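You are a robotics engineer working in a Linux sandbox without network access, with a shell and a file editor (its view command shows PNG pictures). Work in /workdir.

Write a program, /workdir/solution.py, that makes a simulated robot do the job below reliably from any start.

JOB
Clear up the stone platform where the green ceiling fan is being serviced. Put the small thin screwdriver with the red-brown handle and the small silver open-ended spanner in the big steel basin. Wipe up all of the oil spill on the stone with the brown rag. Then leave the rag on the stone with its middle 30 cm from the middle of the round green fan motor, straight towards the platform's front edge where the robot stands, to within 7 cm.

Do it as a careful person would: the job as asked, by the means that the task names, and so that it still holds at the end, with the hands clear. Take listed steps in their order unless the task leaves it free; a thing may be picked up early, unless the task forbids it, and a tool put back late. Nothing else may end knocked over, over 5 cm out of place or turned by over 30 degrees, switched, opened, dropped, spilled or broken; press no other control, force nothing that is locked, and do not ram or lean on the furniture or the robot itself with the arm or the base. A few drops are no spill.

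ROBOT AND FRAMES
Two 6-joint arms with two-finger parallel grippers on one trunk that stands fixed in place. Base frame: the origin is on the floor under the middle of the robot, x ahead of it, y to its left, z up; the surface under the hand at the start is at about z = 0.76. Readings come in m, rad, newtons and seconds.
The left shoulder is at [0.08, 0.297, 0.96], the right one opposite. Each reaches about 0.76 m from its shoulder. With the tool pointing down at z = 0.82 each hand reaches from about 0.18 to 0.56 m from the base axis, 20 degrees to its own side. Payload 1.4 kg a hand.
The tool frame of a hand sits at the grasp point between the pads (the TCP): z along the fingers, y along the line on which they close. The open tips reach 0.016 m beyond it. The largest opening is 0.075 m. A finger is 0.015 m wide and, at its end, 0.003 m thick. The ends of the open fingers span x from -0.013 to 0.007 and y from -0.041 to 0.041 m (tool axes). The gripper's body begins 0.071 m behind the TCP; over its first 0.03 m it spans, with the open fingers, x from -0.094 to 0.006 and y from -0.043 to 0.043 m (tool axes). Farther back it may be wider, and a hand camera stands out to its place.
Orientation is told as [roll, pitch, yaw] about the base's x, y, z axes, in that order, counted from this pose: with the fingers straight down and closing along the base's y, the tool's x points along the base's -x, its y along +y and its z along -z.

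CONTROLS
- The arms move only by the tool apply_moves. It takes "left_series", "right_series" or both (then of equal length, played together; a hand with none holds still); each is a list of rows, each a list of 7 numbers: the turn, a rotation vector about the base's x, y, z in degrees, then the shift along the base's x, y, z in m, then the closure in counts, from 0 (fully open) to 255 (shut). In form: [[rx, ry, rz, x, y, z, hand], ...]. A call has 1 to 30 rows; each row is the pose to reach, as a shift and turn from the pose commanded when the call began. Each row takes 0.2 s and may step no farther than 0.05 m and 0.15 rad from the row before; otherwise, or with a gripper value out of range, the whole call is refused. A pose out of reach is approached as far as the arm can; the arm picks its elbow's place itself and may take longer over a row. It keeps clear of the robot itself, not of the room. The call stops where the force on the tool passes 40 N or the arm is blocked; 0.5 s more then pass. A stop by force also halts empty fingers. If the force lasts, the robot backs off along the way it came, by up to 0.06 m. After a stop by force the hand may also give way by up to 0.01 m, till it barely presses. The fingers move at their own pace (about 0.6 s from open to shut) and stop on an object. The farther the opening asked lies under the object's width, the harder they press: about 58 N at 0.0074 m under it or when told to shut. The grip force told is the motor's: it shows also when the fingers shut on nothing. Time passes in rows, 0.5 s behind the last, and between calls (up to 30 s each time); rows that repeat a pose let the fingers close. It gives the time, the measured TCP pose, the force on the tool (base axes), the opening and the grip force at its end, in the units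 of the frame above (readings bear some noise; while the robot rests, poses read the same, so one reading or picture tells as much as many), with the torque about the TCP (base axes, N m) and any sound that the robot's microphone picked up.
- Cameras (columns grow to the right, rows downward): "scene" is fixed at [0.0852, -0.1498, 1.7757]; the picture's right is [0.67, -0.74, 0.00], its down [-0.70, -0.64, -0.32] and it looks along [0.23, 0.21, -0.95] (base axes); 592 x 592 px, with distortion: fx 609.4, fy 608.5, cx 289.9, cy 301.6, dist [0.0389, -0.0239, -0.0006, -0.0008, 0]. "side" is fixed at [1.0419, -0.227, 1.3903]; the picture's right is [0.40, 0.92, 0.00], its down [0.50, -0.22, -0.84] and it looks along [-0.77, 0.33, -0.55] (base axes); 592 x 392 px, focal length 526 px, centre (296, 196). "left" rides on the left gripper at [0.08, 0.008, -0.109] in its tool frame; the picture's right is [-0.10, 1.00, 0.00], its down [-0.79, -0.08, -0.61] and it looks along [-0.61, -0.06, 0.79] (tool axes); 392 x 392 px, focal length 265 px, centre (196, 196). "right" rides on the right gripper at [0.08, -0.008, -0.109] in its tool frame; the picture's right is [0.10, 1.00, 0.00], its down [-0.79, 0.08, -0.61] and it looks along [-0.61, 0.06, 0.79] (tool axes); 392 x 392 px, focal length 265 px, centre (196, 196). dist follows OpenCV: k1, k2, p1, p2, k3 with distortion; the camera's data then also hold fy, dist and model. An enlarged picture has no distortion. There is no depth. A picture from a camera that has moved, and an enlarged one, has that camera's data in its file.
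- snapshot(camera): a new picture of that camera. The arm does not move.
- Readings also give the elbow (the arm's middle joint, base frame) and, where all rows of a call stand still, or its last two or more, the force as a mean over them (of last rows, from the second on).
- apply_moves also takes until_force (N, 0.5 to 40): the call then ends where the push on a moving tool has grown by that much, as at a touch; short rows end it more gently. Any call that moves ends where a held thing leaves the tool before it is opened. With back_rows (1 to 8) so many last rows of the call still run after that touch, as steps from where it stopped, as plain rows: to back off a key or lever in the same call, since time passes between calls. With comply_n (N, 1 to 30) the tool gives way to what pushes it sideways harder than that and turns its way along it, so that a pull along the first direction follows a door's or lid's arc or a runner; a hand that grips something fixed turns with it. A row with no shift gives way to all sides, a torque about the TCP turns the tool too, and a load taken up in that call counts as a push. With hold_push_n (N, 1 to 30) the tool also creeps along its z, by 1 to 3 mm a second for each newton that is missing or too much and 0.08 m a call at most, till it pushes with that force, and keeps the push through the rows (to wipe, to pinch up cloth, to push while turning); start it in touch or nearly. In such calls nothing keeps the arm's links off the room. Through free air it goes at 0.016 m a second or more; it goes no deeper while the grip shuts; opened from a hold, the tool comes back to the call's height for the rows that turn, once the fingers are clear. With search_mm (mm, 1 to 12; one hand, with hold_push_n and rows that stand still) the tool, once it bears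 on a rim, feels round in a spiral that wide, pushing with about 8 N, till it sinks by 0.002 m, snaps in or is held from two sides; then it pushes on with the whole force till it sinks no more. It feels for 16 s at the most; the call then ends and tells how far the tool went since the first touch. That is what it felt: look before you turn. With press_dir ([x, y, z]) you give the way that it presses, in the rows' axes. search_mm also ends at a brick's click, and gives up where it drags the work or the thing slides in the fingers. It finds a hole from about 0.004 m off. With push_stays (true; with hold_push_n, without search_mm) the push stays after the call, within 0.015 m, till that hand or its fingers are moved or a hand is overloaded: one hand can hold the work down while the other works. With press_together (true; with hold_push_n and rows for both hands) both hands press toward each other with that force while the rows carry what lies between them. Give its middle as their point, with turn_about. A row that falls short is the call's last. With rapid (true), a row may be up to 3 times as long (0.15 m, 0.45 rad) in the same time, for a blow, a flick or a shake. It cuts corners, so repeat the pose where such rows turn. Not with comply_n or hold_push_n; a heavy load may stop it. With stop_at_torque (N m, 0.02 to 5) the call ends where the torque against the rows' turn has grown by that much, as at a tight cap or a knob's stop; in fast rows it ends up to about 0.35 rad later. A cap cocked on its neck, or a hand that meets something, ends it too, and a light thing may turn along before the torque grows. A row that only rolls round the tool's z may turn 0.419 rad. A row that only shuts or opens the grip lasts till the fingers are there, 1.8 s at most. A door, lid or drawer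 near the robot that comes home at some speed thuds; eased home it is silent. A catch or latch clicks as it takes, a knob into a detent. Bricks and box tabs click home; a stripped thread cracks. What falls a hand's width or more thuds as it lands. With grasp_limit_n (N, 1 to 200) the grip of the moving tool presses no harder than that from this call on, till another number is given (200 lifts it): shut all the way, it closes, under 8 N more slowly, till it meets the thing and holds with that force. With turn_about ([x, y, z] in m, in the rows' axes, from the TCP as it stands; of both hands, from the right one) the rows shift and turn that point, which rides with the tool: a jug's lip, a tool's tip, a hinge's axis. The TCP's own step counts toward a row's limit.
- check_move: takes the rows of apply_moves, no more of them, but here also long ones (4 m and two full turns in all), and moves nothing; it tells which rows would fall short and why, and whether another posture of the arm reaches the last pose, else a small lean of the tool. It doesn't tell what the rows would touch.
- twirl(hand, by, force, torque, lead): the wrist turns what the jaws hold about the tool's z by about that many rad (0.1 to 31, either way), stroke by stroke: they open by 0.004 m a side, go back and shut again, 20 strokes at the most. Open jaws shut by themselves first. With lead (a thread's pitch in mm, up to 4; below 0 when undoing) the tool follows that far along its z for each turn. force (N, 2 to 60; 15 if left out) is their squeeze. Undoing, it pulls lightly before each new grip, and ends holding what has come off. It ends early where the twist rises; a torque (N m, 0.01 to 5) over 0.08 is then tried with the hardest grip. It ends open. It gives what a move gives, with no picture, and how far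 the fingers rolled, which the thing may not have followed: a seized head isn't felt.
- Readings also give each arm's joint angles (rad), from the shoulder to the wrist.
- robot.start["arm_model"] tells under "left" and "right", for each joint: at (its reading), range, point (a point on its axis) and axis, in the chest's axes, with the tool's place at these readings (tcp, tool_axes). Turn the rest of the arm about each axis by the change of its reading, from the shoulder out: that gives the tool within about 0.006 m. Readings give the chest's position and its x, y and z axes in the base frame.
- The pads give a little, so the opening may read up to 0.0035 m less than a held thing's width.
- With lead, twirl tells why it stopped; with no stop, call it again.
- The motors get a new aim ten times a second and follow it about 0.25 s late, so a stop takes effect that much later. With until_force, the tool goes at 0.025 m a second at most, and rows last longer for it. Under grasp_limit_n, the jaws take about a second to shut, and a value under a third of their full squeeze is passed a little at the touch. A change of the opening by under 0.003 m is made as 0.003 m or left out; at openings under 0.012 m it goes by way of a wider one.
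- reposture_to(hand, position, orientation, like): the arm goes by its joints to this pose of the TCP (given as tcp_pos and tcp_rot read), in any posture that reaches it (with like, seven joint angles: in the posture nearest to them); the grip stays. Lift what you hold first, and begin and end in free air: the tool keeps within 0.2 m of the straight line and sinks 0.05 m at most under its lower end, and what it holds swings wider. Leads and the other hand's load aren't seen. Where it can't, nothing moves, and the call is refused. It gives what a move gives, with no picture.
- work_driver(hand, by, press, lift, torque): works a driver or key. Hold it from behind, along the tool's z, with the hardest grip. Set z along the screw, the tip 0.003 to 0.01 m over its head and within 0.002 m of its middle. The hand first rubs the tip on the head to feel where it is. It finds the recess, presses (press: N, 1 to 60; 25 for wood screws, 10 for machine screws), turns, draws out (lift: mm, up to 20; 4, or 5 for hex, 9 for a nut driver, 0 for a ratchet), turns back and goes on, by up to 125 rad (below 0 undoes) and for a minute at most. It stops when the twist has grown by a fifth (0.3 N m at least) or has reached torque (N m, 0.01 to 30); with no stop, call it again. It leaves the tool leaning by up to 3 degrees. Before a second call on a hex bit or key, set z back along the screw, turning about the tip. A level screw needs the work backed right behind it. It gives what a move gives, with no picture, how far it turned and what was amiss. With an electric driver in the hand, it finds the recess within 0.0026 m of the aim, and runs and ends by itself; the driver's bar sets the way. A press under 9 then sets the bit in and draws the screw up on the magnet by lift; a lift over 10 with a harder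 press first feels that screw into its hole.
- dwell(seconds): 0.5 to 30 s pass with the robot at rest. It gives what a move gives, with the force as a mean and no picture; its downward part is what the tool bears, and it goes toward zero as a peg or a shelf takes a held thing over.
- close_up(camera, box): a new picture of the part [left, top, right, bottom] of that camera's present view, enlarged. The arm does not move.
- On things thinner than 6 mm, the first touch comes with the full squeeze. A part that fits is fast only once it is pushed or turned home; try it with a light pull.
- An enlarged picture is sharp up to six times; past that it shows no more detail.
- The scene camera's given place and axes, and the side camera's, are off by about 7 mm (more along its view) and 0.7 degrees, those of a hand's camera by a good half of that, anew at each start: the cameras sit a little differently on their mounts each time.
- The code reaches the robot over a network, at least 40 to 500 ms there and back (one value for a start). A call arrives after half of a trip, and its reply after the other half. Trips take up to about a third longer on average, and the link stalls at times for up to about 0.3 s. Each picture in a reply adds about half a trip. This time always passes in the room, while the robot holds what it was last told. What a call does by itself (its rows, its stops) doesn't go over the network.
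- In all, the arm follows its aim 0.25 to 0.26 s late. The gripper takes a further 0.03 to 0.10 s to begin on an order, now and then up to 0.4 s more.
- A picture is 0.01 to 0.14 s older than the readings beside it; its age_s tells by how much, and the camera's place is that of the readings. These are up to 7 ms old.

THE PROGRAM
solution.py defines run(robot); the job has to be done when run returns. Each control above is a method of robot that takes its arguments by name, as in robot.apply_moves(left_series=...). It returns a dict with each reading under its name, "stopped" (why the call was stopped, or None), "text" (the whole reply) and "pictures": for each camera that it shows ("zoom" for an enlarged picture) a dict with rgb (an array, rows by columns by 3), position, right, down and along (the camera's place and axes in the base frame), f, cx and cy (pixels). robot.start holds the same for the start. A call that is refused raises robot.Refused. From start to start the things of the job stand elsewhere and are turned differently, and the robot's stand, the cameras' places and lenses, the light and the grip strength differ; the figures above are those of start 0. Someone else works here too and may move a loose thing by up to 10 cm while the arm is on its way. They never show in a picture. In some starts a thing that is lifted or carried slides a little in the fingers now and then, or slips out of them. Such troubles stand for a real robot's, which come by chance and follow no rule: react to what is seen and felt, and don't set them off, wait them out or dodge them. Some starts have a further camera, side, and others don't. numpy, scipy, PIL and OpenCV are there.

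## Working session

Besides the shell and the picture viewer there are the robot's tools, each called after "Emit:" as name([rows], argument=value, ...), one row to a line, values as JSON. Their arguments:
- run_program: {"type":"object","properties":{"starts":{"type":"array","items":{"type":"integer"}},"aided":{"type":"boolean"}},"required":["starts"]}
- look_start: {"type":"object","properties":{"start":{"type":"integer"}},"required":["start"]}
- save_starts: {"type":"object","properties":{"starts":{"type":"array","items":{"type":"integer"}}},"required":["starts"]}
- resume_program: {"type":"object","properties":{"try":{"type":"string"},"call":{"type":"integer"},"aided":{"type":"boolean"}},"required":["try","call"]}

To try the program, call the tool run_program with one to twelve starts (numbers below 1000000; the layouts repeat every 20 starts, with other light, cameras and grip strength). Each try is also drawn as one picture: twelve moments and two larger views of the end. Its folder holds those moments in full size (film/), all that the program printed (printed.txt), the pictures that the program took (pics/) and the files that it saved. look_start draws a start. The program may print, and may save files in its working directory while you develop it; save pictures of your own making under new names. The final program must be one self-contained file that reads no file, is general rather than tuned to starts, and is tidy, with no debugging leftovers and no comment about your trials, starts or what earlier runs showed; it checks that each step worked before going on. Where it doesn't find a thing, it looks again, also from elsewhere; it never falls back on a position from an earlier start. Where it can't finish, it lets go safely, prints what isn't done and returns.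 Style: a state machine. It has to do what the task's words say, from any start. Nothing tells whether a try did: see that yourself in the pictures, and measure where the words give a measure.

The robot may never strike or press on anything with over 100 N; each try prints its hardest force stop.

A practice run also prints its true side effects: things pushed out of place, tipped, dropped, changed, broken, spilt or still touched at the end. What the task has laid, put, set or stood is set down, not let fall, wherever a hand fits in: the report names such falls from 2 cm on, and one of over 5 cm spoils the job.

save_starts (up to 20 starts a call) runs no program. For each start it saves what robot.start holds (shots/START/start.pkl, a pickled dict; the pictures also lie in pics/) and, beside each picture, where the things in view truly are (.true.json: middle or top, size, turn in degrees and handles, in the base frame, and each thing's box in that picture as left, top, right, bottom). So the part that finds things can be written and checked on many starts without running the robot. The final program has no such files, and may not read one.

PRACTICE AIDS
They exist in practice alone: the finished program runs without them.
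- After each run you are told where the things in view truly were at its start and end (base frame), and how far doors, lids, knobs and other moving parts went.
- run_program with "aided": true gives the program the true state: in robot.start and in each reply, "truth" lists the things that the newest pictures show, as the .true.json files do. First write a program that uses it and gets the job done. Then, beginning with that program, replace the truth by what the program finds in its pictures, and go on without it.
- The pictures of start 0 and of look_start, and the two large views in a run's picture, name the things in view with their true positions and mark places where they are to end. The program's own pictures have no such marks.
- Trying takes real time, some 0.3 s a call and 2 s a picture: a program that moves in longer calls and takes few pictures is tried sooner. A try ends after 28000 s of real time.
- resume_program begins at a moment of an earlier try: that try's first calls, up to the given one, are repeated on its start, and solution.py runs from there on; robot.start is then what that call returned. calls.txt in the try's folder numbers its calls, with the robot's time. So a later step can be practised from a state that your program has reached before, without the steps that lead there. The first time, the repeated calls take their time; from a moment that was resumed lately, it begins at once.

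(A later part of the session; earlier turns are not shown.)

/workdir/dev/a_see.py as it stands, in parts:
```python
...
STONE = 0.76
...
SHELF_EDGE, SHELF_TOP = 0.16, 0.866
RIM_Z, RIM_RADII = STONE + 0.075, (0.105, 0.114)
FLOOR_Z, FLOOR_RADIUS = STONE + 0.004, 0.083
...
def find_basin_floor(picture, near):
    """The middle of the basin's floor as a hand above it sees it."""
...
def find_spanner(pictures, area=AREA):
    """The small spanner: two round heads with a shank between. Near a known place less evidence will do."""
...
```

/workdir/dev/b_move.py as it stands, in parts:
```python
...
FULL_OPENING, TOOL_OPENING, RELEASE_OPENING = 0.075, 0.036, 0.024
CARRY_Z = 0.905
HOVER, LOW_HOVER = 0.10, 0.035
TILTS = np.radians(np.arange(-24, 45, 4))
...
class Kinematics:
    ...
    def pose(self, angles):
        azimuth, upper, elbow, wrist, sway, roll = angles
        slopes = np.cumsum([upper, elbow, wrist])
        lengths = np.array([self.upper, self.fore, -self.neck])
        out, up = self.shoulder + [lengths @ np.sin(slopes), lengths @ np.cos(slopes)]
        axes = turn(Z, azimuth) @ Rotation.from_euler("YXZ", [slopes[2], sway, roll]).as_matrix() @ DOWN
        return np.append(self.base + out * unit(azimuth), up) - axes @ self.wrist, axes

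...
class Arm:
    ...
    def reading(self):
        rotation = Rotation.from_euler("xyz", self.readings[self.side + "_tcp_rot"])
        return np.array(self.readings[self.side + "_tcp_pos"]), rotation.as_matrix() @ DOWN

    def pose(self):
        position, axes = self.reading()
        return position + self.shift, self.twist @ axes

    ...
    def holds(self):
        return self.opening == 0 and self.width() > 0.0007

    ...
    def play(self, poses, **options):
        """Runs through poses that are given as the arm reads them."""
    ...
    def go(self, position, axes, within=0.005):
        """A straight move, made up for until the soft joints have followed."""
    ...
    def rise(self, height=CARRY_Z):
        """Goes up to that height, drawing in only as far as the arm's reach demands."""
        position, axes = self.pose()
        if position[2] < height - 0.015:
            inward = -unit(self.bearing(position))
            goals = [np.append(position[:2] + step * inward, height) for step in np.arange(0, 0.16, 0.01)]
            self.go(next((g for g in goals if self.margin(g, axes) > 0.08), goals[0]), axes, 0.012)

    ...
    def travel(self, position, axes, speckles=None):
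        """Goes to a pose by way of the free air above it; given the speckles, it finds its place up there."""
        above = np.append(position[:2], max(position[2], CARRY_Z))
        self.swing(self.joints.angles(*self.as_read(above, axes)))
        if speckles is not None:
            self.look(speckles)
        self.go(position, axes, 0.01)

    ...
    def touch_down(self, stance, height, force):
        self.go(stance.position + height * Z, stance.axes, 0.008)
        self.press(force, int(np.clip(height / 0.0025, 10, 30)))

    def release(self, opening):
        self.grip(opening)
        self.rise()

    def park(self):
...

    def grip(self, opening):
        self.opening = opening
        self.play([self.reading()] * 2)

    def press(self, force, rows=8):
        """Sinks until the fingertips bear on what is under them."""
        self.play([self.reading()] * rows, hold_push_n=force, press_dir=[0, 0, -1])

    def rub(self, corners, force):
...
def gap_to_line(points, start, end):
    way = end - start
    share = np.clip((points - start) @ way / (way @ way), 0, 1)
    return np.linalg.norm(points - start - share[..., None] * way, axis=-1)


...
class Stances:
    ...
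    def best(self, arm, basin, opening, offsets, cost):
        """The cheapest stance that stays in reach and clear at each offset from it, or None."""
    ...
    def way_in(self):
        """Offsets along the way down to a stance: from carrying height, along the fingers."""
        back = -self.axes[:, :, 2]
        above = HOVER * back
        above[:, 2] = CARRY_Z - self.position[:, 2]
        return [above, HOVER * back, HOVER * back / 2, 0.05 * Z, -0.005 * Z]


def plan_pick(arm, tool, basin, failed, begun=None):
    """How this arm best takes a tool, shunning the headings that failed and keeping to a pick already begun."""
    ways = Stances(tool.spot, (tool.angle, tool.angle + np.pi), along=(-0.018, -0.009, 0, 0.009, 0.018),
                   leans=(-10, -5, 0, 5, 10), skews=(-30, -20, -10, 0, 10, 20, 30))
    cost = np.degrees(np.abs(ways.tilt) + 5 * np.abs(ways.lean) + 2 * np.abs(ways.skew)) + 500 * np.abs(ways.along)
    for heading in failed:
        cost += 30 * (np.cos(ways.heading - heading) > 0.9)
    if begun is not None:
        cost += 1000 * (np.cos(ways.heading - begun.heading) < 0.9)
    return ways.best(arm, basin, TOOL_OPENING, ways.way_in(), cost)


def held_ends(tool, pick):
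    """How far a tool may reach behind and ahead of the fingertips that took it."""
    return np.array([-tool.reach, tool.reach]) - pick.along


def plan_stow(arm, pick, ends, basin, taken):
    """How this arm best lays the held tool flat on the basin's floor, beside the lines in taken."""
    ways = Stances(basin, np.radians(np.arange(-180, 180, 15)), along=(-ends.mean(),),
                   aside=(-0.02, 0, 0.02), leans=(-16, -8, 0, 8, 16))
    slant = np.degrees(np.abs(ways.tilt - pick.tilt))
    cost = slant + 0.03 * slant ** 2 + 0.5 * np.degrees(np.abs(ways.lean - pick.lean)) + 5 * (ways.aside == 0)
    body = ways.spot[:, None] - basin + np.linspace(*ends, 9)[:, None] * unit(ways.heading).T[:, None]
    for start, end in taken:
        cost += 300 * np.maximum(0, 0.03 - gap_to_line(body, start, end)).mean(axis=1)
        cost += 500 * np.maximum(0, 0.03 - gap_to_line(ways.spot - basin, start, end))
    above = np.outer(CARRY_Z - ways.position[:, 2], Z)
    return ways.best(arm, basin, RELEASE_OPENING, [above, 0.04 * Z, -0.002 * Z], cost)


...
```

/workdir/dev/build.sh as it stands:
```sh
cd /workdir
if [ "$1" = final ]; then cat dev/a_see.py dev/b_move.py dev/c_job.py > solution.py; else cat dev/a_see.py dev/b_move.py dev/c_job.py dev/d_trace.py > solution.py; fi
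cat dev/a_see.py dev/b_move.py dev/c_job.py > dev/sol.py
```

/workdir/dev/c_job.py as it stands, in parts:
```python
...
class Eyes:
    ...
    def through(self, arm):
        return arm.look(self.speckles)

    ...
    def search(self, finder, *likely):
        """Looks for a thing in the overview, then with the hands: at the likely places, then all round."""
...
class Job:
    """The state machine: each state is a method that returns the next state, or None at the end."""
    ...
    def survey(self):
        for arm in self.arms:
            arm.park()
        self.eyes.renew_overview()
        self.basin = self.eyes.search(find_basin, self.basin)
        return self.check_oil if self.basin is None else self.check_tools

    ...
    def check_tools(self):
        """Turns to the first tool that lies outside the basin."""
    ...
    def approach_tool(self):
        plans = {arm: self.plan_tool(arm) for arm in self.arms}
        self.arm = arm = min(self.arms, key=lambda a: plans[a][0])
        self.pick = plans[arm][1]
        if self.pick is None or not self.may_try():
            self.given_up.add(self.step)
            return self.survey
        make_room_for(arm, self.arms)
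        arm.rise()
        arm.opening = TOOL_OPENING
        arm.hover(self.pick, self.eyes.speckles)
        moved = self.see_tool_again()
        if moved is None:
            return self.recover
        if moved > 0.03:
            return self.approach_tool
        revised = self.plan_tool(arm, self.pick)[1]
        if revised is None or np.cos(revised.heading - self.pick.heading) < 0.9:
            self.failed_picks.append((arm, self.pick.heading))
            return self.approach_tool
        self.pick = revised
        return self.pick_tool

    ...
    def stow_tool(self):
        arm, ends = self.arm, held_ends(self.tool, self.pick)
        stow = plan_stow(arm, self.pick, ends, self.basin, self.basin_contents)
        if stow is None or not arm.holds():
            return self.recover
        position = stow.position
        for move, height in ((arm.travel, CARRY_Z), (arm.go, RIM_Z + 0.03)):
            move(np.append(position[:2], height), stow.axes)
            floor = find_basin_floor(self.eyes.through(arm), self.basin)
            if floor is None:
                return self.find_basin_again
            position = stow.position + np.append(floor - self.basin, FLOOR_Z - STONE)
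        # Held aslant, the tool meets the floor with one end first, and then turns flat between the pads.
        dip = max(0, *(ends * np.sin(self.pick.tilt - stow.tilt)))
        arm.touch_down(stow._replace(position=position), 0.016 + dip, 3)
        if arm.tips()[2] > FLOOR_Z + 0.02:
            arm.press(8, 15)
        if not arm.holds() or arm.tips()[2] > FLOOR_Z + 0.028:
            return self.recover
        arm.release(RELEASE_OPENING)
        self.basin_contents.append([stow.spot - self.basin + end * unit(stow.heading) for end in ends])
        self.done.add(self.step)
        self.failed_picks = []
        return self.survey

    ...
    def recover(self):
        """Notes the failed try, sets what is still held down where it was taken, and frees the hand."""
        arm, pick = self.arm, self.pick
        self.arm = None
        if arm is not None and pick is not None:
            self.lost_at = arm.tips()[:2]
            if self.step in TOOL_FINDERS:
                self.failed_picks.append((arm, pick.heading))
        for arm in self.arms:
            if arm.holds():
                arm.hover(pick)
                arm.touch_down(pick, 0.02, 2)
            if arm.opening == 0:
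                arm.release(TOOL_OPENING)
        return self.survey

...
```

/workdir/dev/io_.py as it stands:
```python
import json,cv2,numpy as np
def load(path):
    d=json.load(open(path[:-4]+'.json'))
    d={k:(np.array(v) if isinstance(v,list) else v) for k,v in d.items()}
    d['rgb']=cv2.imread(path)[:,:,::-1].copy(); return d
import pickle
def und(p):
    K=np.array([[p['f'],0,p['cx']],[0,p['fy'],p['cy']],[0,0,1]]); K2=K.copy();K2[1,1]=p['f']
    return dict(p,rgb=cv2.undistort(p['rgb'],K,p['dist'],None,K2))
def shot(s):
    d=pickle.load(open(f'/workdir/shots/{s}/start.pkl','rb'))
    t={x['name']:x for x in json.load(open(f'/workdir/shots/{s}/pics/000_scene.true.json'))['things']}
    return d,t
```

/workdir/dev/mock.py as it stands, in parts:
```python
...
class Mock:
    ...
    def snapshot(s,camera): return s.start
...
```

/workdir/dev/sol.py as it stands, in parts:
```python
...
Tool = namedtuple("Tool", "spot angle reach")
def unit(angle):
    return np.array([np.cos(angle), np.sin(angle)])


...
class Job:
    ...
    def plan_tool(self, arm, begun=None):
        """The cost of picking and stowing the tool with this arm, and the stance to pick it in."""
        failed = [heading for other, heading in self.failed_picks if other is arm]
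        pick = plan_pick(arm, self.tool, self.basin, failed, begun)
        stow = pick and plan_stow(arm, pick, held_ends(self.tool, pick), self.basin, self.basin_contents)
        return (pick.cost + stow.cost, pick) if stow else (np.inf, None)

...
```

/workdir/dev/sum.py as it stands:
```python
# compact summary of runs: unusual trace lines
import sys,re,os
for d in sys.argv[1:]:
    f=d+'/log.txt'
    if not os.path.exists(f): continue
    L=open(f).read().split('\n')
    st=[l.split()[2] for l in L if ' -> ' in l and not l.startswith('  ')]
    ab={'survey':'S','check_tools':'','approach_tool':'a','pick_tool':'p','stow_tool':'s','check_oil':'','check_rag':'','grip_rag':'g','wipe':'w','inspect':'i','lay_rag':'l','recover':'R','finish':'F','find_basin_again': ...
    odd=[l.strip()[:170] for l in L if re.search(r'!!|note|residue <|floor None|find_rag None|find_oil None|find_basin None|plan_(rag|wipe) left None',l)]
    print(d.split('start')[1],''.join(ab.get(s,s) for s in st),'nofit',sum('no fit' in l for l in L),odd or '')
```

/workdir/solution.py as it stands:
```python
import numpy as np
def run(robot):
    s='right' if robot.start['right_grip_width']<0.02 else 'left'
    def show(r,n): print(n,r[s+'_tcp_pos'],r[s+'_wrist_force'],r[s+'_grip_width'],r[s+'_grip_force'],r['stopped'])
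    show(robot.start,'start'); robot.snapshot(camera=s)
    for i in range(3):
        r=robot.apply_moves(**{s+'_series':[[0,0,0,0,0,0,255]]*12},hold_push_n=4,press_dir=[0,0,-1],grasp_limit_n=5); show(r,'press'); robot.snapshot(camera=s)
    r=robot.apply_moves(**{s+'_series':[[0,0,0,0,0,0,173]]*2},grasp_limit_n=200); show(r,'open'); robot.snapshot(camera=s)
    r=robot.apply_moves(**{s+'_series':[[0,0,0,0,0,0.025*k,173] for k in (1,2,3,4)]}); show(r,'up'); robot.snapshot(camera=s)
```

```bash
cd /workdir && cat > dev/ed.py <<'E'
def sub(f,a,b):
    s=open(f).read(); assert s.count(a)==1,(f,a,s.count(a)); open(f,'w').write(s.replace(a,b))
A,B,C='dev/a_see.py','dev/b_move.py','dev/c_job.py'
E
python3 - <<'E'
exec(open('dev/ed.py').read())
sub(B,'''    def release(self, opening):
        self.grip(opening)
        self.rise()
''','''    def set_down(self, stance, height):
        """Lowers what the hand holds until it lies; tells how far above the stance the hand has stopped."""
        self.touch_down(stance, height, 3)
        if self.pose()[0][2] > stance.position[2] + 0.012:
            # In a light grip, a thing that meets the ground with one end turns flat between the pads.
            self.press(4, 25, grasp_limit_n=LIGHT_GRIP)
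        return self.pose()[0][2] - stance.position[2]

    def release(self, opening):
        self.grip(opening, grasp_limit_n=FULL_GRIP)
        self.rise()
''')
sub(B,'''    def grip(self, opening):
        self.opening = opening
        self.play([self.reading()] * 2)

    def press(self, force, rows=8):
        """Sinks until the fingertips bear on what is under them."""
        self.play([self.reading()] * rows, hold_push_n=force, press_dir=[0, 0, -1])
''','''    def grip(self, opening, **options):
        self.opening = opening
        self.play([self.reading()] * 2, **options)

    def press(self, force, rows, **options):
        """Sinks until the fingertips bear on what is under them."""
        self.play([self.reading()] * rows, hold_push_n=force, press_dir=[0, 0, -1], **options)
''')
sub(B,'''CARRY_Z = 0.905
''','''LIGHT_GRIP, FULL_GRIP = 5, 200
CARRY_Z = 0.905
''')
sub(B,'''def plan_pick(arm, tool, basin, failed, begun=None):''','''def off_shelf(tool):
    """The shift that draws all of a tool out from under the robot's shelf."""
    return max(0, SHELF_EDGE + 0.015 + tool.reach - tool.spot[0]) * X


def plan_pick(arm, tool, basin, failed, begun=None):''')
sub(B,'''    return ways.best(arm, basin, TOOL_OPENING, ways.way_in(), cost)
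''','''    return ways.best(arm, basin, TOOL_OPENING, ways.way_in() + [off_shelf(tool)], cost)
''')
sub(B,'''def plan_stow(arm, pick, ends, basin, taken):''','''def headroom(pick, ends, tilt):
    """The extra height that a held tool needs when the hand tilts otherwise than it did in the pick."""
    return np.maximum(0, np.multiply.outer(ends, np.sin(pick.tilt - tilt)).max(axis=0) - 0.012)


def plan_stow(arm, pick, ends, basin, taken):''')
sub(B,'''    above = np.outer(CARRY_Z - ways.position[:, 2], Z)
    return ways.best(arm, basin, RELEASE''','''    above = np.outer(CARRY_Z + headroom(pick, ends, ways.tilt) - ways.position[:, 2], Z)
    return ways.best(arm, basin, RELEASE''')
sub(C,'''            return self.recover
        arm.rise()
        return self.stow_tool
''','''            return self.recover
        if off_shelf(self.tool).any():
            self.pick = pick._replace(position=arm.pose()[0] + off_shelf(self.tool))
            arm.go(self.pick.position + 0.012 * Z, pick.axes, 0.008)
        arm.rise()
        return self.stow_tool
''')
s=open(C).read(); i=s.index("        position = stow.position\n"); j=s.index("        arm.release(RELEASE_OPENING)")
open(C,'w').write(s[:i]+'''        position, extra = stow.position, headroom(self.pick, ends, stow.tilt)
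        for move, height in ((arm.travel, CARRY_Z), (arm.go, RIM_Z + 0.03)):
            move(np.append(position[:2], height + extra), stow.axes)
            floor = find_basin_floor(self.eyes.through(arm), self.basin)
            if floor is None:
                return self.find_basin_again
            position = stow.position + np.append(floor - self.basin, FLOOR_Z - STONE)
        gap = arm.set_down(stow._replace(position=position), 0.016 + extra)
        if gap > min(0.024 + 0.004 * self.tries[self.step], 0.04):
            arm.rise(CARRY_Z + extra)
            return self.recover
'''+s[j:])
sub(C,'''                arm.touch_down(pick, 0.02, 2)
''','''                arm.set_down(pick, 0.045)
''')
E
sh dev/build.sh; python3 dev/t2.py | cut -c1-125
```

```text
 0 |l c  0 h  86 t  0 l  0 a  0 > c 23 h -60 t  8 l  0 |l c  3 h   7 t  0 l  0 a  0 > c 34 h -75 t  8 l  0 | rag t 28 a  0 wi
 1 |r c 10 h 108 t  4 l  0 a  0 > c 16 h  90 t  8 l  0 |l c  1 h 286 t  0 l  0 a  0 > c 45 h -90 t  8 l  0 | rag t 32 a  0 wi
 2 |l c 28 h  18 t-20 l  0 a  0 > c 98 h-165 t  4 l 16 |r c 33 h 297 t  0 l  5 a  0 > c 28 h  45 t  4 l  8 | rag t 36 a -5 wi
 3 |l c  0 h -47 t  0 l  0 a  0 > c 60 h  45 t  8 l-16 |l c 16 h 323 t 16 l  0 a  0 > c 47 h-120 t 12 l  8 | rag t 44 a-40 wi
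 4 |r c 20 h  80 t 20 l  0 a  0 > c 28 h -15 t  8 l  0 |l c 16 h 274 t 16 l  0 a  0 > c 57 h  15 t 12 l -8 | rag t 44 a-40 wi
 5 |l c  0 h  18 t  0 l  0 a  0 > c 35 h-165 t  4 l  8 |l c  6 h  21 t  4 l  0 a  0 > c 33 h-105 t  8 l  0 | rag t 32 a  0 wi
 6 |l c  3 h 103 t  0 l  0 a  0 > c 29 h -45 t  8 l  0 |l c  7 h  50 t  0 l  0 a  0 > c 39 h -30 t  8 l  0 | rag t 44 a-10 wi
 7 |l c 16 h -68 t 16 l  0 a  0 > c 29 h -45 t  8 l  0 |l c 29 h 283 t 28 l  0 a  0 > c 53 h -45 t 24 l -8 | rag t 44 a-10 wi
 8 |r c  6 h 138 t  0 l  0 a  0 > c 22 h  90 t  8 l  0 |r c 39 h  88 t  0 l  0 a 18 > c 44 h -45 t 12 l  8 | rag t 36 a -5 wi
 9 |l c  0 h 298 t  0 l  0 a  0 > c 40 h-150 t  4 l  8 |l c 20 h  -6 t 20 l  0 a  0 > c 45 h  30 t 24 l -8 | rag t 44 a-25 wi
10 |l c  0 h 315 t  0 l  0 a  0 > c 29 h -45 t  8 l  0 |l c 12 h 340 t 12 l  0 a  0 > c 34 h -30 t  8 l  0 | rag t 44 a-10 wi
11 |r c 18 h  38 t  8 l  0 a  0 > c 12 h -15 t  8 l  0 |l c 16 h 333 t 16 l  0 a  0 > c 66 h  15 t 16 l-16 | rag t 44 a-60 wi
12 |l c  1 h  86 t  0 l  0 a  0 > c 40 h  60 t  4 l -8 |l c 12 h 327 t 12 l  0 a  0 > c 36 h-120 t 12 l  8 | rag t 44 a-60 wi
13 |l c  2 h 297 t  0 l  0 a  0 > c 60 h-150 t  8 l 16 |l c 44 h  84 t -4 l -5 a  0 > c 66 h  15 t 12 l -8 | rag t 44 a-40 wi
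14 |l c  0 h  51 t  0 l  0 a  0 > c 44 h-165 t  4 l  8 |r c 49 h  57 t 12 l  0 a  0 > c 19 h  15 t  8 l  0 | rag t 44 a  0 wi
15 |r c  4 h  61 t  4 l  0 a  0 > c 16 h  90 t  8 l  0 |r c 19 h 154 t  0 l  0 a  0 > c 33 h  90 t  8 l  0 | rag t 36 a -5 wi
16 |l c  0 h  66 t  0 l  0 a  0 > c 40 h-150 t  4 l  8 |l c 43 h  79 t  0 l -5 a  0 > c 45 h  15 t  8 l  0 | rag t 44 a-25 wi
17 |l c 12 h -50 t  8 l  0 a  0 > c 32 h-120 t  8 l  8 |l c 53 h 252 t  0 l 10 a  0 > c 47 h-120 t  8 l  0 | rag t 44 a-25 wi
18 |r c 11 h 147 t  0 l  0 a  0 > c 22 h -15 t  8 l  0 |r c 88 h  71 t 32 l  0 a  9 > c 71 h  30 t 12 l  0 | rag t 44 a-40 wi
19 |l c 33 h  52 t-24 l  0 a 18 > c101 h-105 t 12 l  8 |l c  5 h 346 t  4 l  0 a  0 > c 20 h -90 t  8 l  0 | rag t 28 a  0 wi
[array([0.41, 0.47, 0.9 ]), array([0.4 , 0.59, 0.92])]
[True, True, True, True, True, True, True, True, True]
```

```bash
cd /workdir && python3 - <<'E'
exec(open('dev/ed.py').read())
sub(C,"        if gap > min(0.024","        if not arm.holds() or gap > min(0.024")
E
sh dev/build.sh
```

```text
(no output)
```

Emit:
run_program(starts=[122,142,159,162])

```text
start 122: the program ran to its end; ended at 229 s after 136 calls; force stops 0; side effects: none; picture: runs/016_start122/film.png
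truly, at the start (base frame, m): small spanner middle [0.483, -0.034, 0.762], turned 117.0 degrees; steel basin middle [0.29, -0.18, 0.797], turned -90.0 degrees; small screwdriver middle [0.232, 0.089, 0.765], turned -162.0 degrees; brown rag middle [0.617, 0.0, 0.774], its own corners [[0.55, 0.093, 0.761], [0.546, -0.058, 0.761], [0.664, -0.052, 0.761], [0.697, 0.015, 0.761]], 45% lying open; platform middle top [0.5, 0.2, 0.76], turned -90.0 degrees; pry bar middle [0.458, -0.338, 0.767], turned -162.0 degrees; blue pliers middle [0.571, -0.228, 0.766], turned -159.0 degrees; red pliers middle [0.56, -0.28, 0.77], turned -179.0 degrees; blue pliers handle middle [0.586, -0.24, 0.766], turned to 0.0 degrees (shut 0.0, open 32.0); red pliers handle middle [0.568, -0.303, 0.773], turned to -0.0 degrees (shut 0.0, open 32.0)
truly, at the end (base frame, m): small spanner middle [0.305, -0.19, 0.774], turned -134.0 degrees; steel basin middle [0.29, -0.179, 0.797], turned -90.0 degrees; small screwdriver middle [0.314, -0.179, 0.769], turned 14.0 degrees; brown rag middle [0.489, 0.083, 0.774], its own corners [[0.42, 0.174, 0.761], [0.441, 0.018, 0.761], [0.582, 0.055, 0.762], [0.514, 0.117, 0.761]], 38% lying open; platform middle top [0.5, 0.2, 0.76], turned -90.0 degrees; steel parts dish middle [0.27, -0.77, 0.781], turned -90.0 degrees; pry bar middle [0.458, -0.338, 0.767], turned -162.0 degrees; red pliers handle middle [0.568, -0.303, 0.773], turned to -0.0 degrees (shut 0.0, open 32.0)
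truly, parts that move: blue pliers handle turns from 0 (shut) to 32 (open) degrees: 0 at the start, 0 to 0 on the way, 0 at the end; red pliers handle turns from 0 (shut) to 32 (open) degrees: -0 at the start, -0 to -0 on the way, -0 at the end; parts case lid turns from 0 (shut) to 115 (open) degrees: -0 at the start, -0 to -0 on the way, -0 at the end; green motor shaft turns from 0 (shut) to 360 (open) degrees: -0 at the start, -0 to -0 on the way, -0 at the end
The job is done.

start 142: the program ran to its end; ended at 203 s after 133 calls; force stops 0; side effects: none; picture: runs/016_start142/film.png
truly, at the start (base frame, m): small spanner middle [0.483, -0.034, 0.762], turned 117.0 degrees; steel basin middle [0.29, -0.18, 0.797], turned -90.0 degrees; small screwdriver middle [0.232, 0.089, 0.765], turned -162.0 degrees; brown rag middle [0.617, 0.0, 0.774], its own corners [[0.55, 0.093, 0.761], [0.546, -0.058, 0.761], [0.664, -0.052, 0.761], [0.697, 0.015, 0.761]], 45% lying open; platform middle top [0.5, 0.2, 0.76], turned -90.0 degrees; pry bar middle [0.458, -0.338, 0.767], turned -162.0 degrees; blue pliers middle [0.571, -0.228, 0.766], turned -159.0 degrees; red pliers middle [0.56, -0.28, 0.77], turned -179.0 degrees; blue pliers handle middle [0.586, -0.24, 0.766], turned to 0.0 degrees (shut 0.0, open 32.0); red pliers handle middle [0.568, -0.303, 0.773], turned to -0.0 degrees (shut 0.0, open 32.0)
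truly, at the end (base frame, m): small spanner middle [0.309, -0.19, 0.773], turned -135.0 degrees; steel basin middle [0.291, -0.178, 0.797], turned -89.0 degrees; small screwdriver middle [0.314, -0.172, 0.769], turned 13.0 degrees; brown rag middle [0.473, 0.081, 0.774], its own corners [[0.364, 0.145, 0.762], [0.43, 0.048, 0.761], [0.46, 0.095, 0.761], [0.507, 0.114, 0.761]], 37% lying open; platform middle top [0.5, 0.2, 0.76], turned -90.0 degrees; steel parts dish middle [0.27, -0.77, 0.781], turned -90.0 degrees; pry bar middle [0.458, -0.338, 0.767], turned -162.0 degrees; red pliers handle middle [0.568, -0.303, 0.773], turned to -0.0 degrees (shut 0.0, open 32.0)
truly, parts that move: blue pliers handle turns from 0 (shut) to 32 (open) degrees: 0 at the start, 0 to 0 on the way, 0 at the end; red pliers handle turns from 0 (shut) to 32 (open) degrees: -0 at the start, -0 to -0 on the way, -0 at the end; green motor shaft turns from 0 (shut) to 360 (open) degrees: -0 at the start, -0 to -0 on the way, -0 at the end
The job is done.

start 159: the program ran to its end; ended at 205 s after 131 calls; force stops 0; side effects: none; picture: runs/016_start159/film.png
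truly, at the start (base frame, m): small spanner middle [0.439, 0.149, 0.762], turned 166.0 degrees; steel basin middle [0.29, -0.08, 0.797], turned -90.0 degrees; small screwdriver middle [0.216, 0.143, 0.765], turned -128.0 degrees; brown rag middle [0.617, 0.1, 0.774], its own corners [[0.55, 0.193, 0.761], [0.546, 0.043, 0.761], [0.664, 0.049, 0.761], [0.697, 0.115, 0.761]], 45% lying open; platform middle top [0.5, 0.3, 0.76], turned -90.0 degrees; pry bar middle [0.458, -0.237, 0.767], turned -162.0 degrees; red pliers handle middle [0.568, -0.203, 0.773], turned to -0.0 degrees (shut 0.0, open 32.0); red pliers middle [0.56, -0.18, 0.77], turned -179.0 degrees; blue pliers handle middle [0.586, -0.14, 0.766], turned to 0.0 degrees (shut 0.0, open 32.0); blue pliers middle [0.571, -0.128, 0.766], turned -159.0 degrees; wire connector middle [0.685, -0.155, 0.772], turned -90.0 degrees; old bearing middle [0.681, -0.125, 0.769], turned -90.0 degrees; hex nut middle [0.704, -0.167, 0.767], turned -65.0 degrees; centre punch middle [0.71, -0.135, 0.802], turned 104.0 degrees; plastic jar middle [0.715, -0.133, 0.85], turned -90.0 degrees; green screwdriver middle [0.724, -0.131, 0.814], turned 103.0 degrees
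truly, at the end (base frame, m): small spanner middle [0.278, -0.061, 0.766], turned 61.0 degrees; steel basin middle [0.29, -0.079, 0.797], turned -90.0 degrees; small screwdriver middle [0.317, -0.08, 0.769], turned 44.0 degrees; brown rag middle [0.483, 0.184, 0.773], its own corners [[0.38, 0.257, 0.768], [0.421, 0.178, 0.761], [0.509, 0.209, 0.763], [0.539, 0.225, 0.761]], 32% lying open; platform middle top [0.5, 0.3, 0.76], turned -90.0 degrees; steel parts dish middle [0.27, -0.67, 0.781], turned -90.0 degrees; grease tin middle [0.31, -0.83, 0.776], turned -90.0 degrees; pry bar middle [0.458, -0.237, 0.767], turned -162.0 degrees; dusting brush middle [0.19, -0.89, 0.768], turned 82.0 degrees
truly, parts that move: red pliers handle turns from 0 (shut) to 32 (open) degrees: -0 at the start, -0 to -0 on the way, -0 at the end; blue pliers handle turns from 0 (shut) to 32 (open) degrees: 0 at the start, 0 to 0 on the way, 0 at the end; green motor shaft turns from 0 (shut) to 360 (open) degrees: -0 at the start, -0 to -0 on the way, -0 at the end; parts case lid turns from 0 (shut) to 115 (open) degrees: -0 at the start, -0 to -0 on the way, -0 at the end
The job is done.

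start 162: the program ran to its end; ended at 215 s after 135 calls; force stops 0; side effects: none; picture: runs/016_start162/film.png
truly, at the start (base frame, m): small spanner middle [0.483, -0.034, 0.762], turned 117.0 degrees; steel basin middle [0.29, -0.18, 0.797], turned -90.0 degrees; small screwdriver middle [0.232, 0.089, 0.765], turned -162.0 degrees; brown rag middle [0.617, 0.0, 0.774], its own corners [[0.55, 0.093, 0.761], [0.546, -0.058, 0.761], [0.664, -0.052, 0.761], [0.697, 0.015, 0.761]], 45% lying open; platform middle top [0.5, 0.2, 0.76], turned -90.0 degrees; pry bar middle [0.458, -0.338, 0.767], turned -162.0 degrees; red pliers handle middle [0.568, -0.303, 0.773], turned to -0.0 degrees (shut 0.0, open 32.0); steel parts dish middle [0.27, -0.77, 0.781], turned -90.0 degrees; red pliers middle [0.56, -0.28, 0.77], turned -179.0 degrees
truly, at the end (base frame, m): small spanner middle [0.271, -0.185, 0.766], turned -74.0 degrees; steel basin middle [0.289, -0.181, 0.797], turned -89.0 degrees; small screwdriver middle [0.318, -0.185, 0.769], turned -59.0 degrees; brown rag middle [0.488, 0.107, 0.774], its own corners [[0.448, 0.19, 0.762], [0.411, 0.092, 0.761], [0.489, 0.029, 0.763], [0.51, 0.13, 0.761]], 29% lying open; platform middle top [0.5, 0.2, 0.76], turned -90.0 degrees; steel parts dish middle [0.27, -0.77, 0.781], turned -90.0 degrees; pry bar middle [0.458, -0.338, 0.767], turned -162.0 degrees; red pliers handle middle [0.568, -0.303, 0.773], turned to -0.0 degrees (shut 0.0, open 32.0)
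truly, parts that move: red pliers handle turns from 0 (shut) to 32 (open) degrees: -0 at the start, -0 to -0 on the way, -0 at the end; blue pliers handle turns from 0 (shut) to 32 (open) degrees: 0 at the start, 0 to 0 on the way, 0 at the end; parts case lid turns from 0 (shut) to 115 (open) degrees: -0 at the start, -0 to -0 on the way, -0 at the end; green motor shaft turns from 0 (shut) to 360 (open) degrees: -0 at the start, -0 to -0 on the way, -0 at the end
The job is done.
```

```bash
cd /workdir && python3 - <<'E'
import pickle,json,numpy as np
d=pickle.load(open('shots/2/start.pkl','rb'))
am=json.dumps(d['arm_model'],default=lambda a:np.asarray(a).tolist())
open('dev/e_resume.py','w').write(f'''

_run = run
def run(robot):
    if "arm_model" not in robot.start: robot.start["arm_model"] = {am}
    if "scene" not in robot.start.get("pictures", {{}}): robot.start["pictures"] = robot.snapshot(camera="scene")["pictures"]
    Job.check_oil = lambda self: self.finish
    _run(robot)
''')
E
sh dev/build.sh; cat dev/e_resume.py >> solution.py; awk '$2>120 && $2<127 || $2>446 && $2<452' runs/014_start122/calls.txt | tr '\n' ';'
```

```text
91 121.0 s apply_moves;92 125.8 s apply_moves;93 125.9 s close_up;94 126.1 s close_up;95 126.2 s close_up;96 126.4 s close_up;308 446.6 s apply_moves;309 448.2 s apply_moves;310 451.2 s apply_moves;311 451.4 s close_up;312 451.5 s close_up;313 451.6 s close_up;314 451.8 s close_up;
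```

Emit:
resume_program(try="runs/014_start122", call=271)

```text
start 122: the program ran to its end; ended at 503 s after 78 calls; force stops 0; side effects: none; picture: runs/017_start122/film.png
truly, at the start (base frame, m): small spanner middle [0.483, -0.034, 0.762], turned 117.0 degrees; steel basin middle [0.29, -0.18, 0.797], turned -90.0 degrees; small screwdriver middle [0.232, 0.089, 0.765], turned -162.0 degrees; brown rag middle [0.617, 0.0, 0.774], its own corners [[0.55, 0.093, 0.761], [0.546, -0.058, 0.761], [0.664, -0.052, 0.761], [0.697, 0.015, 0.761]], 45% lying open; platform middle top [0.5, 0.2, 0.76], turned -90.0 degrees; pry bar middle [0.458, -0.338, 0.767], turned -162.0 degrees; blue pliers middle [0.571, -0.228, 0.766], turned -159.0 degrees; red pliers middle [0.56, -0.28, 0.77], turned -179.0 degrees; blue pliers handle middle [0.586, -0.24, 0.766], turned to 0.0 degrees (shut 0.0, open 32.0); red pliers handle middle [0.568, -0.303, 0.773], turned to -0.0 degrees (shut 0.0, open 32.0)
truly, at the end (base frame, m): small spanner middle [0.268, -0.182, 0.766], turned -90.0 degrees; steel basin middle [0.29, -0.181, 0.797], turned -90.0 degrees; small screwdriver middle [0.299, -0.197, 0.769], turned -91.0 degrees; brown rag middle [0.617, 0.0, 0.774], its own corners [[0.55, 0.093, 0.761], [0.546, -0.058, 0.761], [0.664, -0.052, 0.761], [0.697, 0.015, 0.761]], 45% lying open; platform middle top [0.5, 0.2, 0.76], turned -90.0 degrees; steel parts dish middle [0.27, -0.77, 0.781], turned -90.0 degrees; pry bar middle [0.458, -0.338, 0.767], turned -162.0 degrees; red pliers handle middle [0.568, -0.303, 0.773], turned to -0.0 degrees (shut 0.0, open 32.0)
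truly, parts that move: blue pliers handle turns from 0 (shut) to 32 (open) degrees: 0 at the start, 0 to 0 on the way, 0 at the end; red pliers handle turns from 0 (shut) to 32 (open) degrees: -0 at the start, -0 to -0 on the way, -0 at the end
Not done: the oil is not all wiped up; the rag does not lie 30 cm in front of the motor.
```

Emit:
resume_program(try="runs/014_start122", call=92)

```text
start 122: the program ran to its end; ended at 233 s after 76 calls; force stops 0; side effects: none; picture: runs/018_start122/film.png
truly, at the start (base frame, m): small spanner middle [0.483, -0.034, 0.762], turned 117.0 degrees; steel basin middle [0.29, -0.18, 0.797], turned -90.0 degrees; small screwdriver middle [0.232, 0.089, 0.765], turned -162.0 degrees; brown rag middle [0.617, 0.0, 0.774], its own corners [[0.55, 0.093, 0.761], [0.546, -0.058, 0.761], [0.664, -0.052, 0.761], [0.697, 0.015, 0.761]], 45% lying open; platform middle top [0.5, 0.2, 0.76], turned -90.0 degrees; pry bar middle [0.458, -0.338, 0.767], turned -162.0 degrees; blue pliers middle [0.571, -0.228, 0.766], turned -159.0 degrees; red pliers middle [0.56, -0.28, 0.77], turned -179.0 degrees; blue pliers handle middle [0.586, -0.24, 0.766], turned to 0.0 degrees (shut 0.0, open 32.0); red pliers handle middle [0.568, -0.303, 0.773], turned to -0.0 degrees (shut 0.0, open 32.0)
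truly, at the end (base frame, m): small spanner middle [0.266, -0.181, 0.766], turned -90.0 degrees; steel basin middle [0.289, -0.18, 0.797], turned -90.0 degrees; small screwdriver middle [0.308, -0.193, 0.769], turned -82.0 degrees; brown rag middle [0.617, 0.0, 0.774], its own corners [[0.55, 0.093, 0.761], [0.546, -0.058, 0.761], [0.664, -0.052, 0.761], [0.697, 0.015, 0.761]], 45% lying open; platform middle top [0.5, 0.2, 0.76], turned -90.0 degrees; steel parts dish middle [0.27, -0.77, 0.781], turned -90.0 degrees; pry bar middle [0.458, -0.338, 0.767], turned -162.0 degrees; red pliers handle middle [0.568, -0.303, 0.773], turned to -0.0 degrees (shut 0.0, open 32.0)
truly, parts that move: blue pliers handle turns from 0 (shut) to 32 (open) degrees: 0 at the start, 0 to 0 on the way, 0 at the end; red pliers handle turns from 0 (shut) to 32 (open) degrees: -0 at the start, -0 to -0 on the way, -0 at the end
Not done: the oil is not all wiped up; the rag does not lie 30 cm in front of the motor.
```

```bash
cd /workdir && for r in 017 018; do awk '/stow_tool -> survey/{print; exit} 1' runs/${r}_start122/log.txt | grep -v "look \|grip \|find_" | tail -9 | cut -c1-130; done; python3 dev/sum.py runs/016*
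```

```text
    plan_stow right St(c93 [0.288, -0.152] h90 t12 l0 a0.018)
405.0 cpu4 approach_tool -> pick_tool
      press right tips [0.207, 0.156, 0.771] F [-0.3, -3.1, 5.4] w 0.0354
      press right tips [0.207, 0.157, 0.77] F [-0.8, -3.9, 5.3] w 0.0203
421.1 cpu4 pick_tool -> stow_tool
    plan_stow right St(c93 [0.288, -0.152] h90 t12 l0 a0.018)
      press right tips [0.286, -0.15, 0.821] F [0.2, -0.9, 5.5] w 0.0086
      press right tips [0.286, -0.148, 0.77] F [-0.6, 0.6, 6.5] w 0.0094
445.3 cpu4 stow_tool -> survey
    plan_stow right St(c93 [0.288, -0.152] h90 t12 l0 a0.018)
136.5 cpu3 approach_tool -> pick_tool
      press right tips [0.211, 0.118, 0.771] F [-2.3, -3.4, 5.6] w 0.0359
      press right tips [0.212, 0.119, 0.771] F [-1.5, -4.7, 6.0] w 0.02
151.8 cpu3 pick_tool -> stow_tool
    plan_stow right St(c93 [0.288, -0.152] h90 t12 l0 a0.018)
      press right tips [0.289, -0.147, 0.821] F [-0.7, -0.2, 5.9] w 0.0086
      press right tips [0.29, -0.146, 0.77] F [-0.8, 0.0, 3.3] w 0.0094
176.0 cpu4 stow_tool -> survey
122 SapsSapsSgwilSF nofit 1 
142 SapsSapsSgwilSF nofit 1 
159 SapsSapsSgwilSF nofit 2 
162 SapsSapsSgwilSF nofit 2 
```

```bash
cd /workdir && sh dev/build.sh; cat dev/t6.py; nproc; grep -h "find_screwdriver Tool\|find_spanner Tool" -m0 /dev/null; python3 - <<'E'
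# how far and which way things were moved by someone in past runs
import glob,re,numpy as np
for f in sorted(glob.glob('/workdir/runs/0*/log.txt')):
    last={}; touched=set(); L=open(f).read().split('\n'); cur=None
    for l in L:
        m=re.search(r'(find_screwdriver|find_spanner|find_basin|find_rag) (?:Tool\()?\[(.*?), (.*?)\]',l)
        if m:
            n=m[1]; p=np.array([float(m[2]),float(m[3])])
            if n in ('find_screwdriver','find_spanner','find_rag'): cur=n
            if n in last and n not in touched and np.linalg.norm(p-last[n])>.03: print(f[14:-8],n,last[n],(p-last[n]).round(3))
            last[n]=p
        if re.search(r'pick_tool -> stow|!! pick_tool|grip_rag -> (wipe|lay)',l): touched.add(cur if 'rag' not in l else 'find_rag')
E
```

```text
import sys,glob,time; sys.path.insert(0,'/workdir/dev')
from sol import *
from io_ import *
import multiprocessing as mp
T=[dict(shot(40+n)[1],**shot(n)[1]) for n in range(20)]
c=lambda t,k: np.array(t[k]['centre'][:2])
B=np.array([c(t,'steel basin') for t in T]); print('basin',B.min(0),B.max(0))
rel={k:np.array([c(t,k) for t in T])-B for k in ('small screwdriver','small spanner','brown rag')}
for k,v in rel.items(): print(k,v.min(0).round(3),v.max(0).round(3), 'min dist',np.linalg.norm(v,axis=1).min().round(3))
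print(np.hstack([B,rel['small screwdriver'],rel['small spanner']]).round(2).tolist())
class R: pass
def job(n):
    rng=np.random.default_rng(n); r=R(); r.start=shot(n%20)[0]; out=[]
    for k in range(25):
        J=Job(r); J.basin=b=rng.uniform(B.min(0)-.01,B.max(0)+.01)
        for name in ('small screwdriver','small spanner'):
            p=b+rng.uniform(rel[name].min(0)-.01,rel[name].max(0)+.01); a=rng.uniform(0,7)
            if np.linalg.norm(p+np.linspace(-.06,.06,9)[:,None]*unit(a)-b,axis=1).min()<.13: continue
            J.tool=Tool(p-0.02*unit(a),a,.074) if 'driver' in name else Tool(p,a,.061)
            P={arm:J.plan_tool(arm) for arm in J.arms}; arm=min(P,key=lambda a:P[a][0]); pk=P[arm][1]
            if pk is None: out.append((999,name[6:9],b.round(2).tolist(),J.tool.spot.round(2).tolist(),round(np.degrees(a)))); continue
            ends=held_ends(J.tool,pk); st=plan_stow(arm,pk,ends,b,J.basin_contents); J.basin_contents.append([st.spot-b+e*unit(st.heading) for e in ends])
            out.append((round(P[arm][0]),name[6:9],b.round(2).tolist(),J.tool.spot.round(2).tolist(),round(np.degrees(a)),'tilt',np.degrees([pk.tilt,st.tilt]).round().tolist(),'lean',np.degrees([pk.lean,st.lean]).round().tolist()))
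    return out
with mp.Pool() as P: O=sum(P.map(job,range(20)),[])
print(len(O),np.percentile([o[0] for o in O],[50,90,99]))
for o in sorted(O,reverse=True)[:14]: print(o)
2
008_start0 find_screwdriver [0.36  0.234] [-0.093  0.004]
008_start11 find_screwdriver [0.402 0.034] [-0.064  0.053]
009_start62 find_screwdriver [0.248 0.079] [ 0.052 -0.039]
011_start106 find_screwdriver [0.473 0.389] [0.082 0.062]
012_start132 find_screwdriver [0.457 0.179] [ 0.016 -0.052]
013_start119 find_screwdriver [0.237 0.155] [-0.033 -0.053]
013_start152 find_screwdriver [0.459 0.191] [-0.021  0.071]
014_start122 find_basin [ 0.288 -0.17 ] [ 0.02 -0.15]
```

```bash
cd /workdir && cat > dev/t20.py <<'E'
import sys; sys.path.insert(0,'/workdir/dev')
from sol import *
from io_ import *
import multiprocessing as mp
class R: pass
def job(n):
    rng=np.random.default_rng(n); r=R(); r.start,t=shot(n); t=dict(shot(40+n)[1],**t); out=[]
    J=Job(r); J.basin=b=np.array(t['steel basin']['centre'][:2]); s=t['small screwdriver']; a=np.radians(s['yaw'])
    for k in range(16):
        p=np.array(s['centre'][:2])+rng.uniform(.05,.1)*unit(k*np.pi/8); body=p+np.linspace(-.055,.055,9)[:,None]*unit(a)
        wall=np.linalg.norm(body-b,axis=1).min()
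        if wall<.115 or body[:,0].min()<.13: continue
        J.tool=Tool(p-0.02*unit(a),a,.074)
        P={arm:J.plan_tool(arm) for arm in J.arms}; arm=min(P,key=lambda a:P[a][0]); pk=P[arm][1]
        out.append((min(999,round(P[arm][0],0)),n,J.tool.spot.round(2).tolist(),round(np.degrees(a)),'wall',round(wall,3),pk and np.degrees([pk.tilt,pk.lean]).round().tolist()))
    return out
with mp.Pool() as P: O=sum(P.map(job,range(20)),[])
print(len(O),np.percentile([o[0] for o in O],[50,90,99]),sum(o[0]==999 for o in O))
for o in sorted(O,key=lambda o:-o[0])[:20]: print(*o)
E
time python3 dev/t20.py
```

```text
287 [ 42.    93.4  159.28] 0
198.0 17 [0.5, 0.02] -50 wall 0.148 [44.0, 0.0]
176.0 19 [0.2, 0.24] -128 wall 0.295 [-24.0, 0.0]
161.0 2 [0.22, 0.18] -162 wall 0.36 [-24.0, 0.0]
159.0 2 [0.21, 0.14] -162 wall 0.327 [-24.0, 0.0]
156.0 18 [0.39, 0.0] 147 wall 0.119 [-16.0, 0.0]
155.0 19 [0.2, 0.09] -128 wall 0.177 [-24.0, 0.0]
153.0 1 [0.21, 0.06] 108 wall 0.174 [8.0, -10.0]
150.0 15 [0.21, -0.02] -119 wall 0.15 [-12.0, 0.0]
148.0 2 [0.2, 0.12] -162 wall 0.308 [-20.0, 0.0]
148.0 16 [0.23, 0.32] 66 wall 0.407 [-20.0, 0.0]
138.0 19 [0.23, 0.22] -128 wall 0.268 [-24.0, 0.0]
134.0 19 [0.23, 0.09] -128 wall 0.153 [-24.0, 0.0]
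129.0 16 [0.23, 0.25] 66 wall 0.344 [-20.0, 0.0]
128.0 2 [0.25, 0.02] -162 wall 0.206 [-20.0, 0.0]
126.0 2 [0.25, 0.18] -162 wall 0.35 [-20.0, 0.0]
126.0 2 [0.23, 0.04] -162 wall 0.23 [-12.0, 0.0]
117.0 1 [0.23, 0.13] 108 wall 0.232 [-8.0, 0.0]
115.0 17 [0.46, 0.06] -50 wall 0.143 [44.0, 0.0]
112.0 8 [0.34, -0.03] 138 wall 0.146 [-16.0, 0.0]
111.0 10 [0.24, 0.21] 135 wall 0.249 [-20.0, 0.0]
real	1m40.913s
user	2m32.150s
sys	0m36.114s
```

```bash
cd /workdir && cat > dev/e_stage.py <<'E'


def run(robot):
    """Development only: lays the screwdriver at the costliest place nearby, then does the tool steps."""
    J = Job(robot); J.survey(); J.check_tools()
    state = J.approach_tool
    while state.__name__ != "stow_tool": state = state()
    arm, tool, pick = J.arm, J.tool, J.pick
    sp = find_spanner(J.eyes.overview); options = []
    for k in range(10):
        for r in (0.06, 0.10):
            p = tool.spot + r * unit(k * np.pi / 5); body = p + np.linspace(-.07, .07, 9)[:, None] * unit(tool.angle)
            if np.linalg.norm(body - J.basin, axis=1).min() < .118 or p[0] < .2 or body[:, 0].min() < .165: continue
            if gap_to_line(body, sp.spot - .06 * unit(sp.angle), sp.spot + .06 * unit(sp.angle)).min() < .015: continue
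            J.tool = Tool(p, tool.angle, tool.reach)
            lay = plan_pick(arm, J.tool, J.basin, [], pick)
            if lay is None or np.cos(lay.heading - pick.heading) < .9 or headroom(pick, held_ends(tool, pick), lay.tilt) > .04: continue
            options.append((min(J.plan_tool(a)[0] for a in J.arms), lay))
    cost, lay = max(options, key=lambda o: o[0])
    print("staged", lay.spot.round(3), round(cost))
    extra = headroom(pick, held_ends(tool, pick), lay.tilt)
    arm.travel(np.append(lay.position[:2], CARRY_Z + extra), lay.axes, J.eyes.speckles)
    arm.set_down(lay, 0.02 + extra); arm.release(TOOL_OPENING)
    Job.check_oil = lambda self: self.finish
    Job(robot).run()
E
sh dev/build.sh; cat dev/e_stage.py >> solution.py
```

```text
(no output)
```

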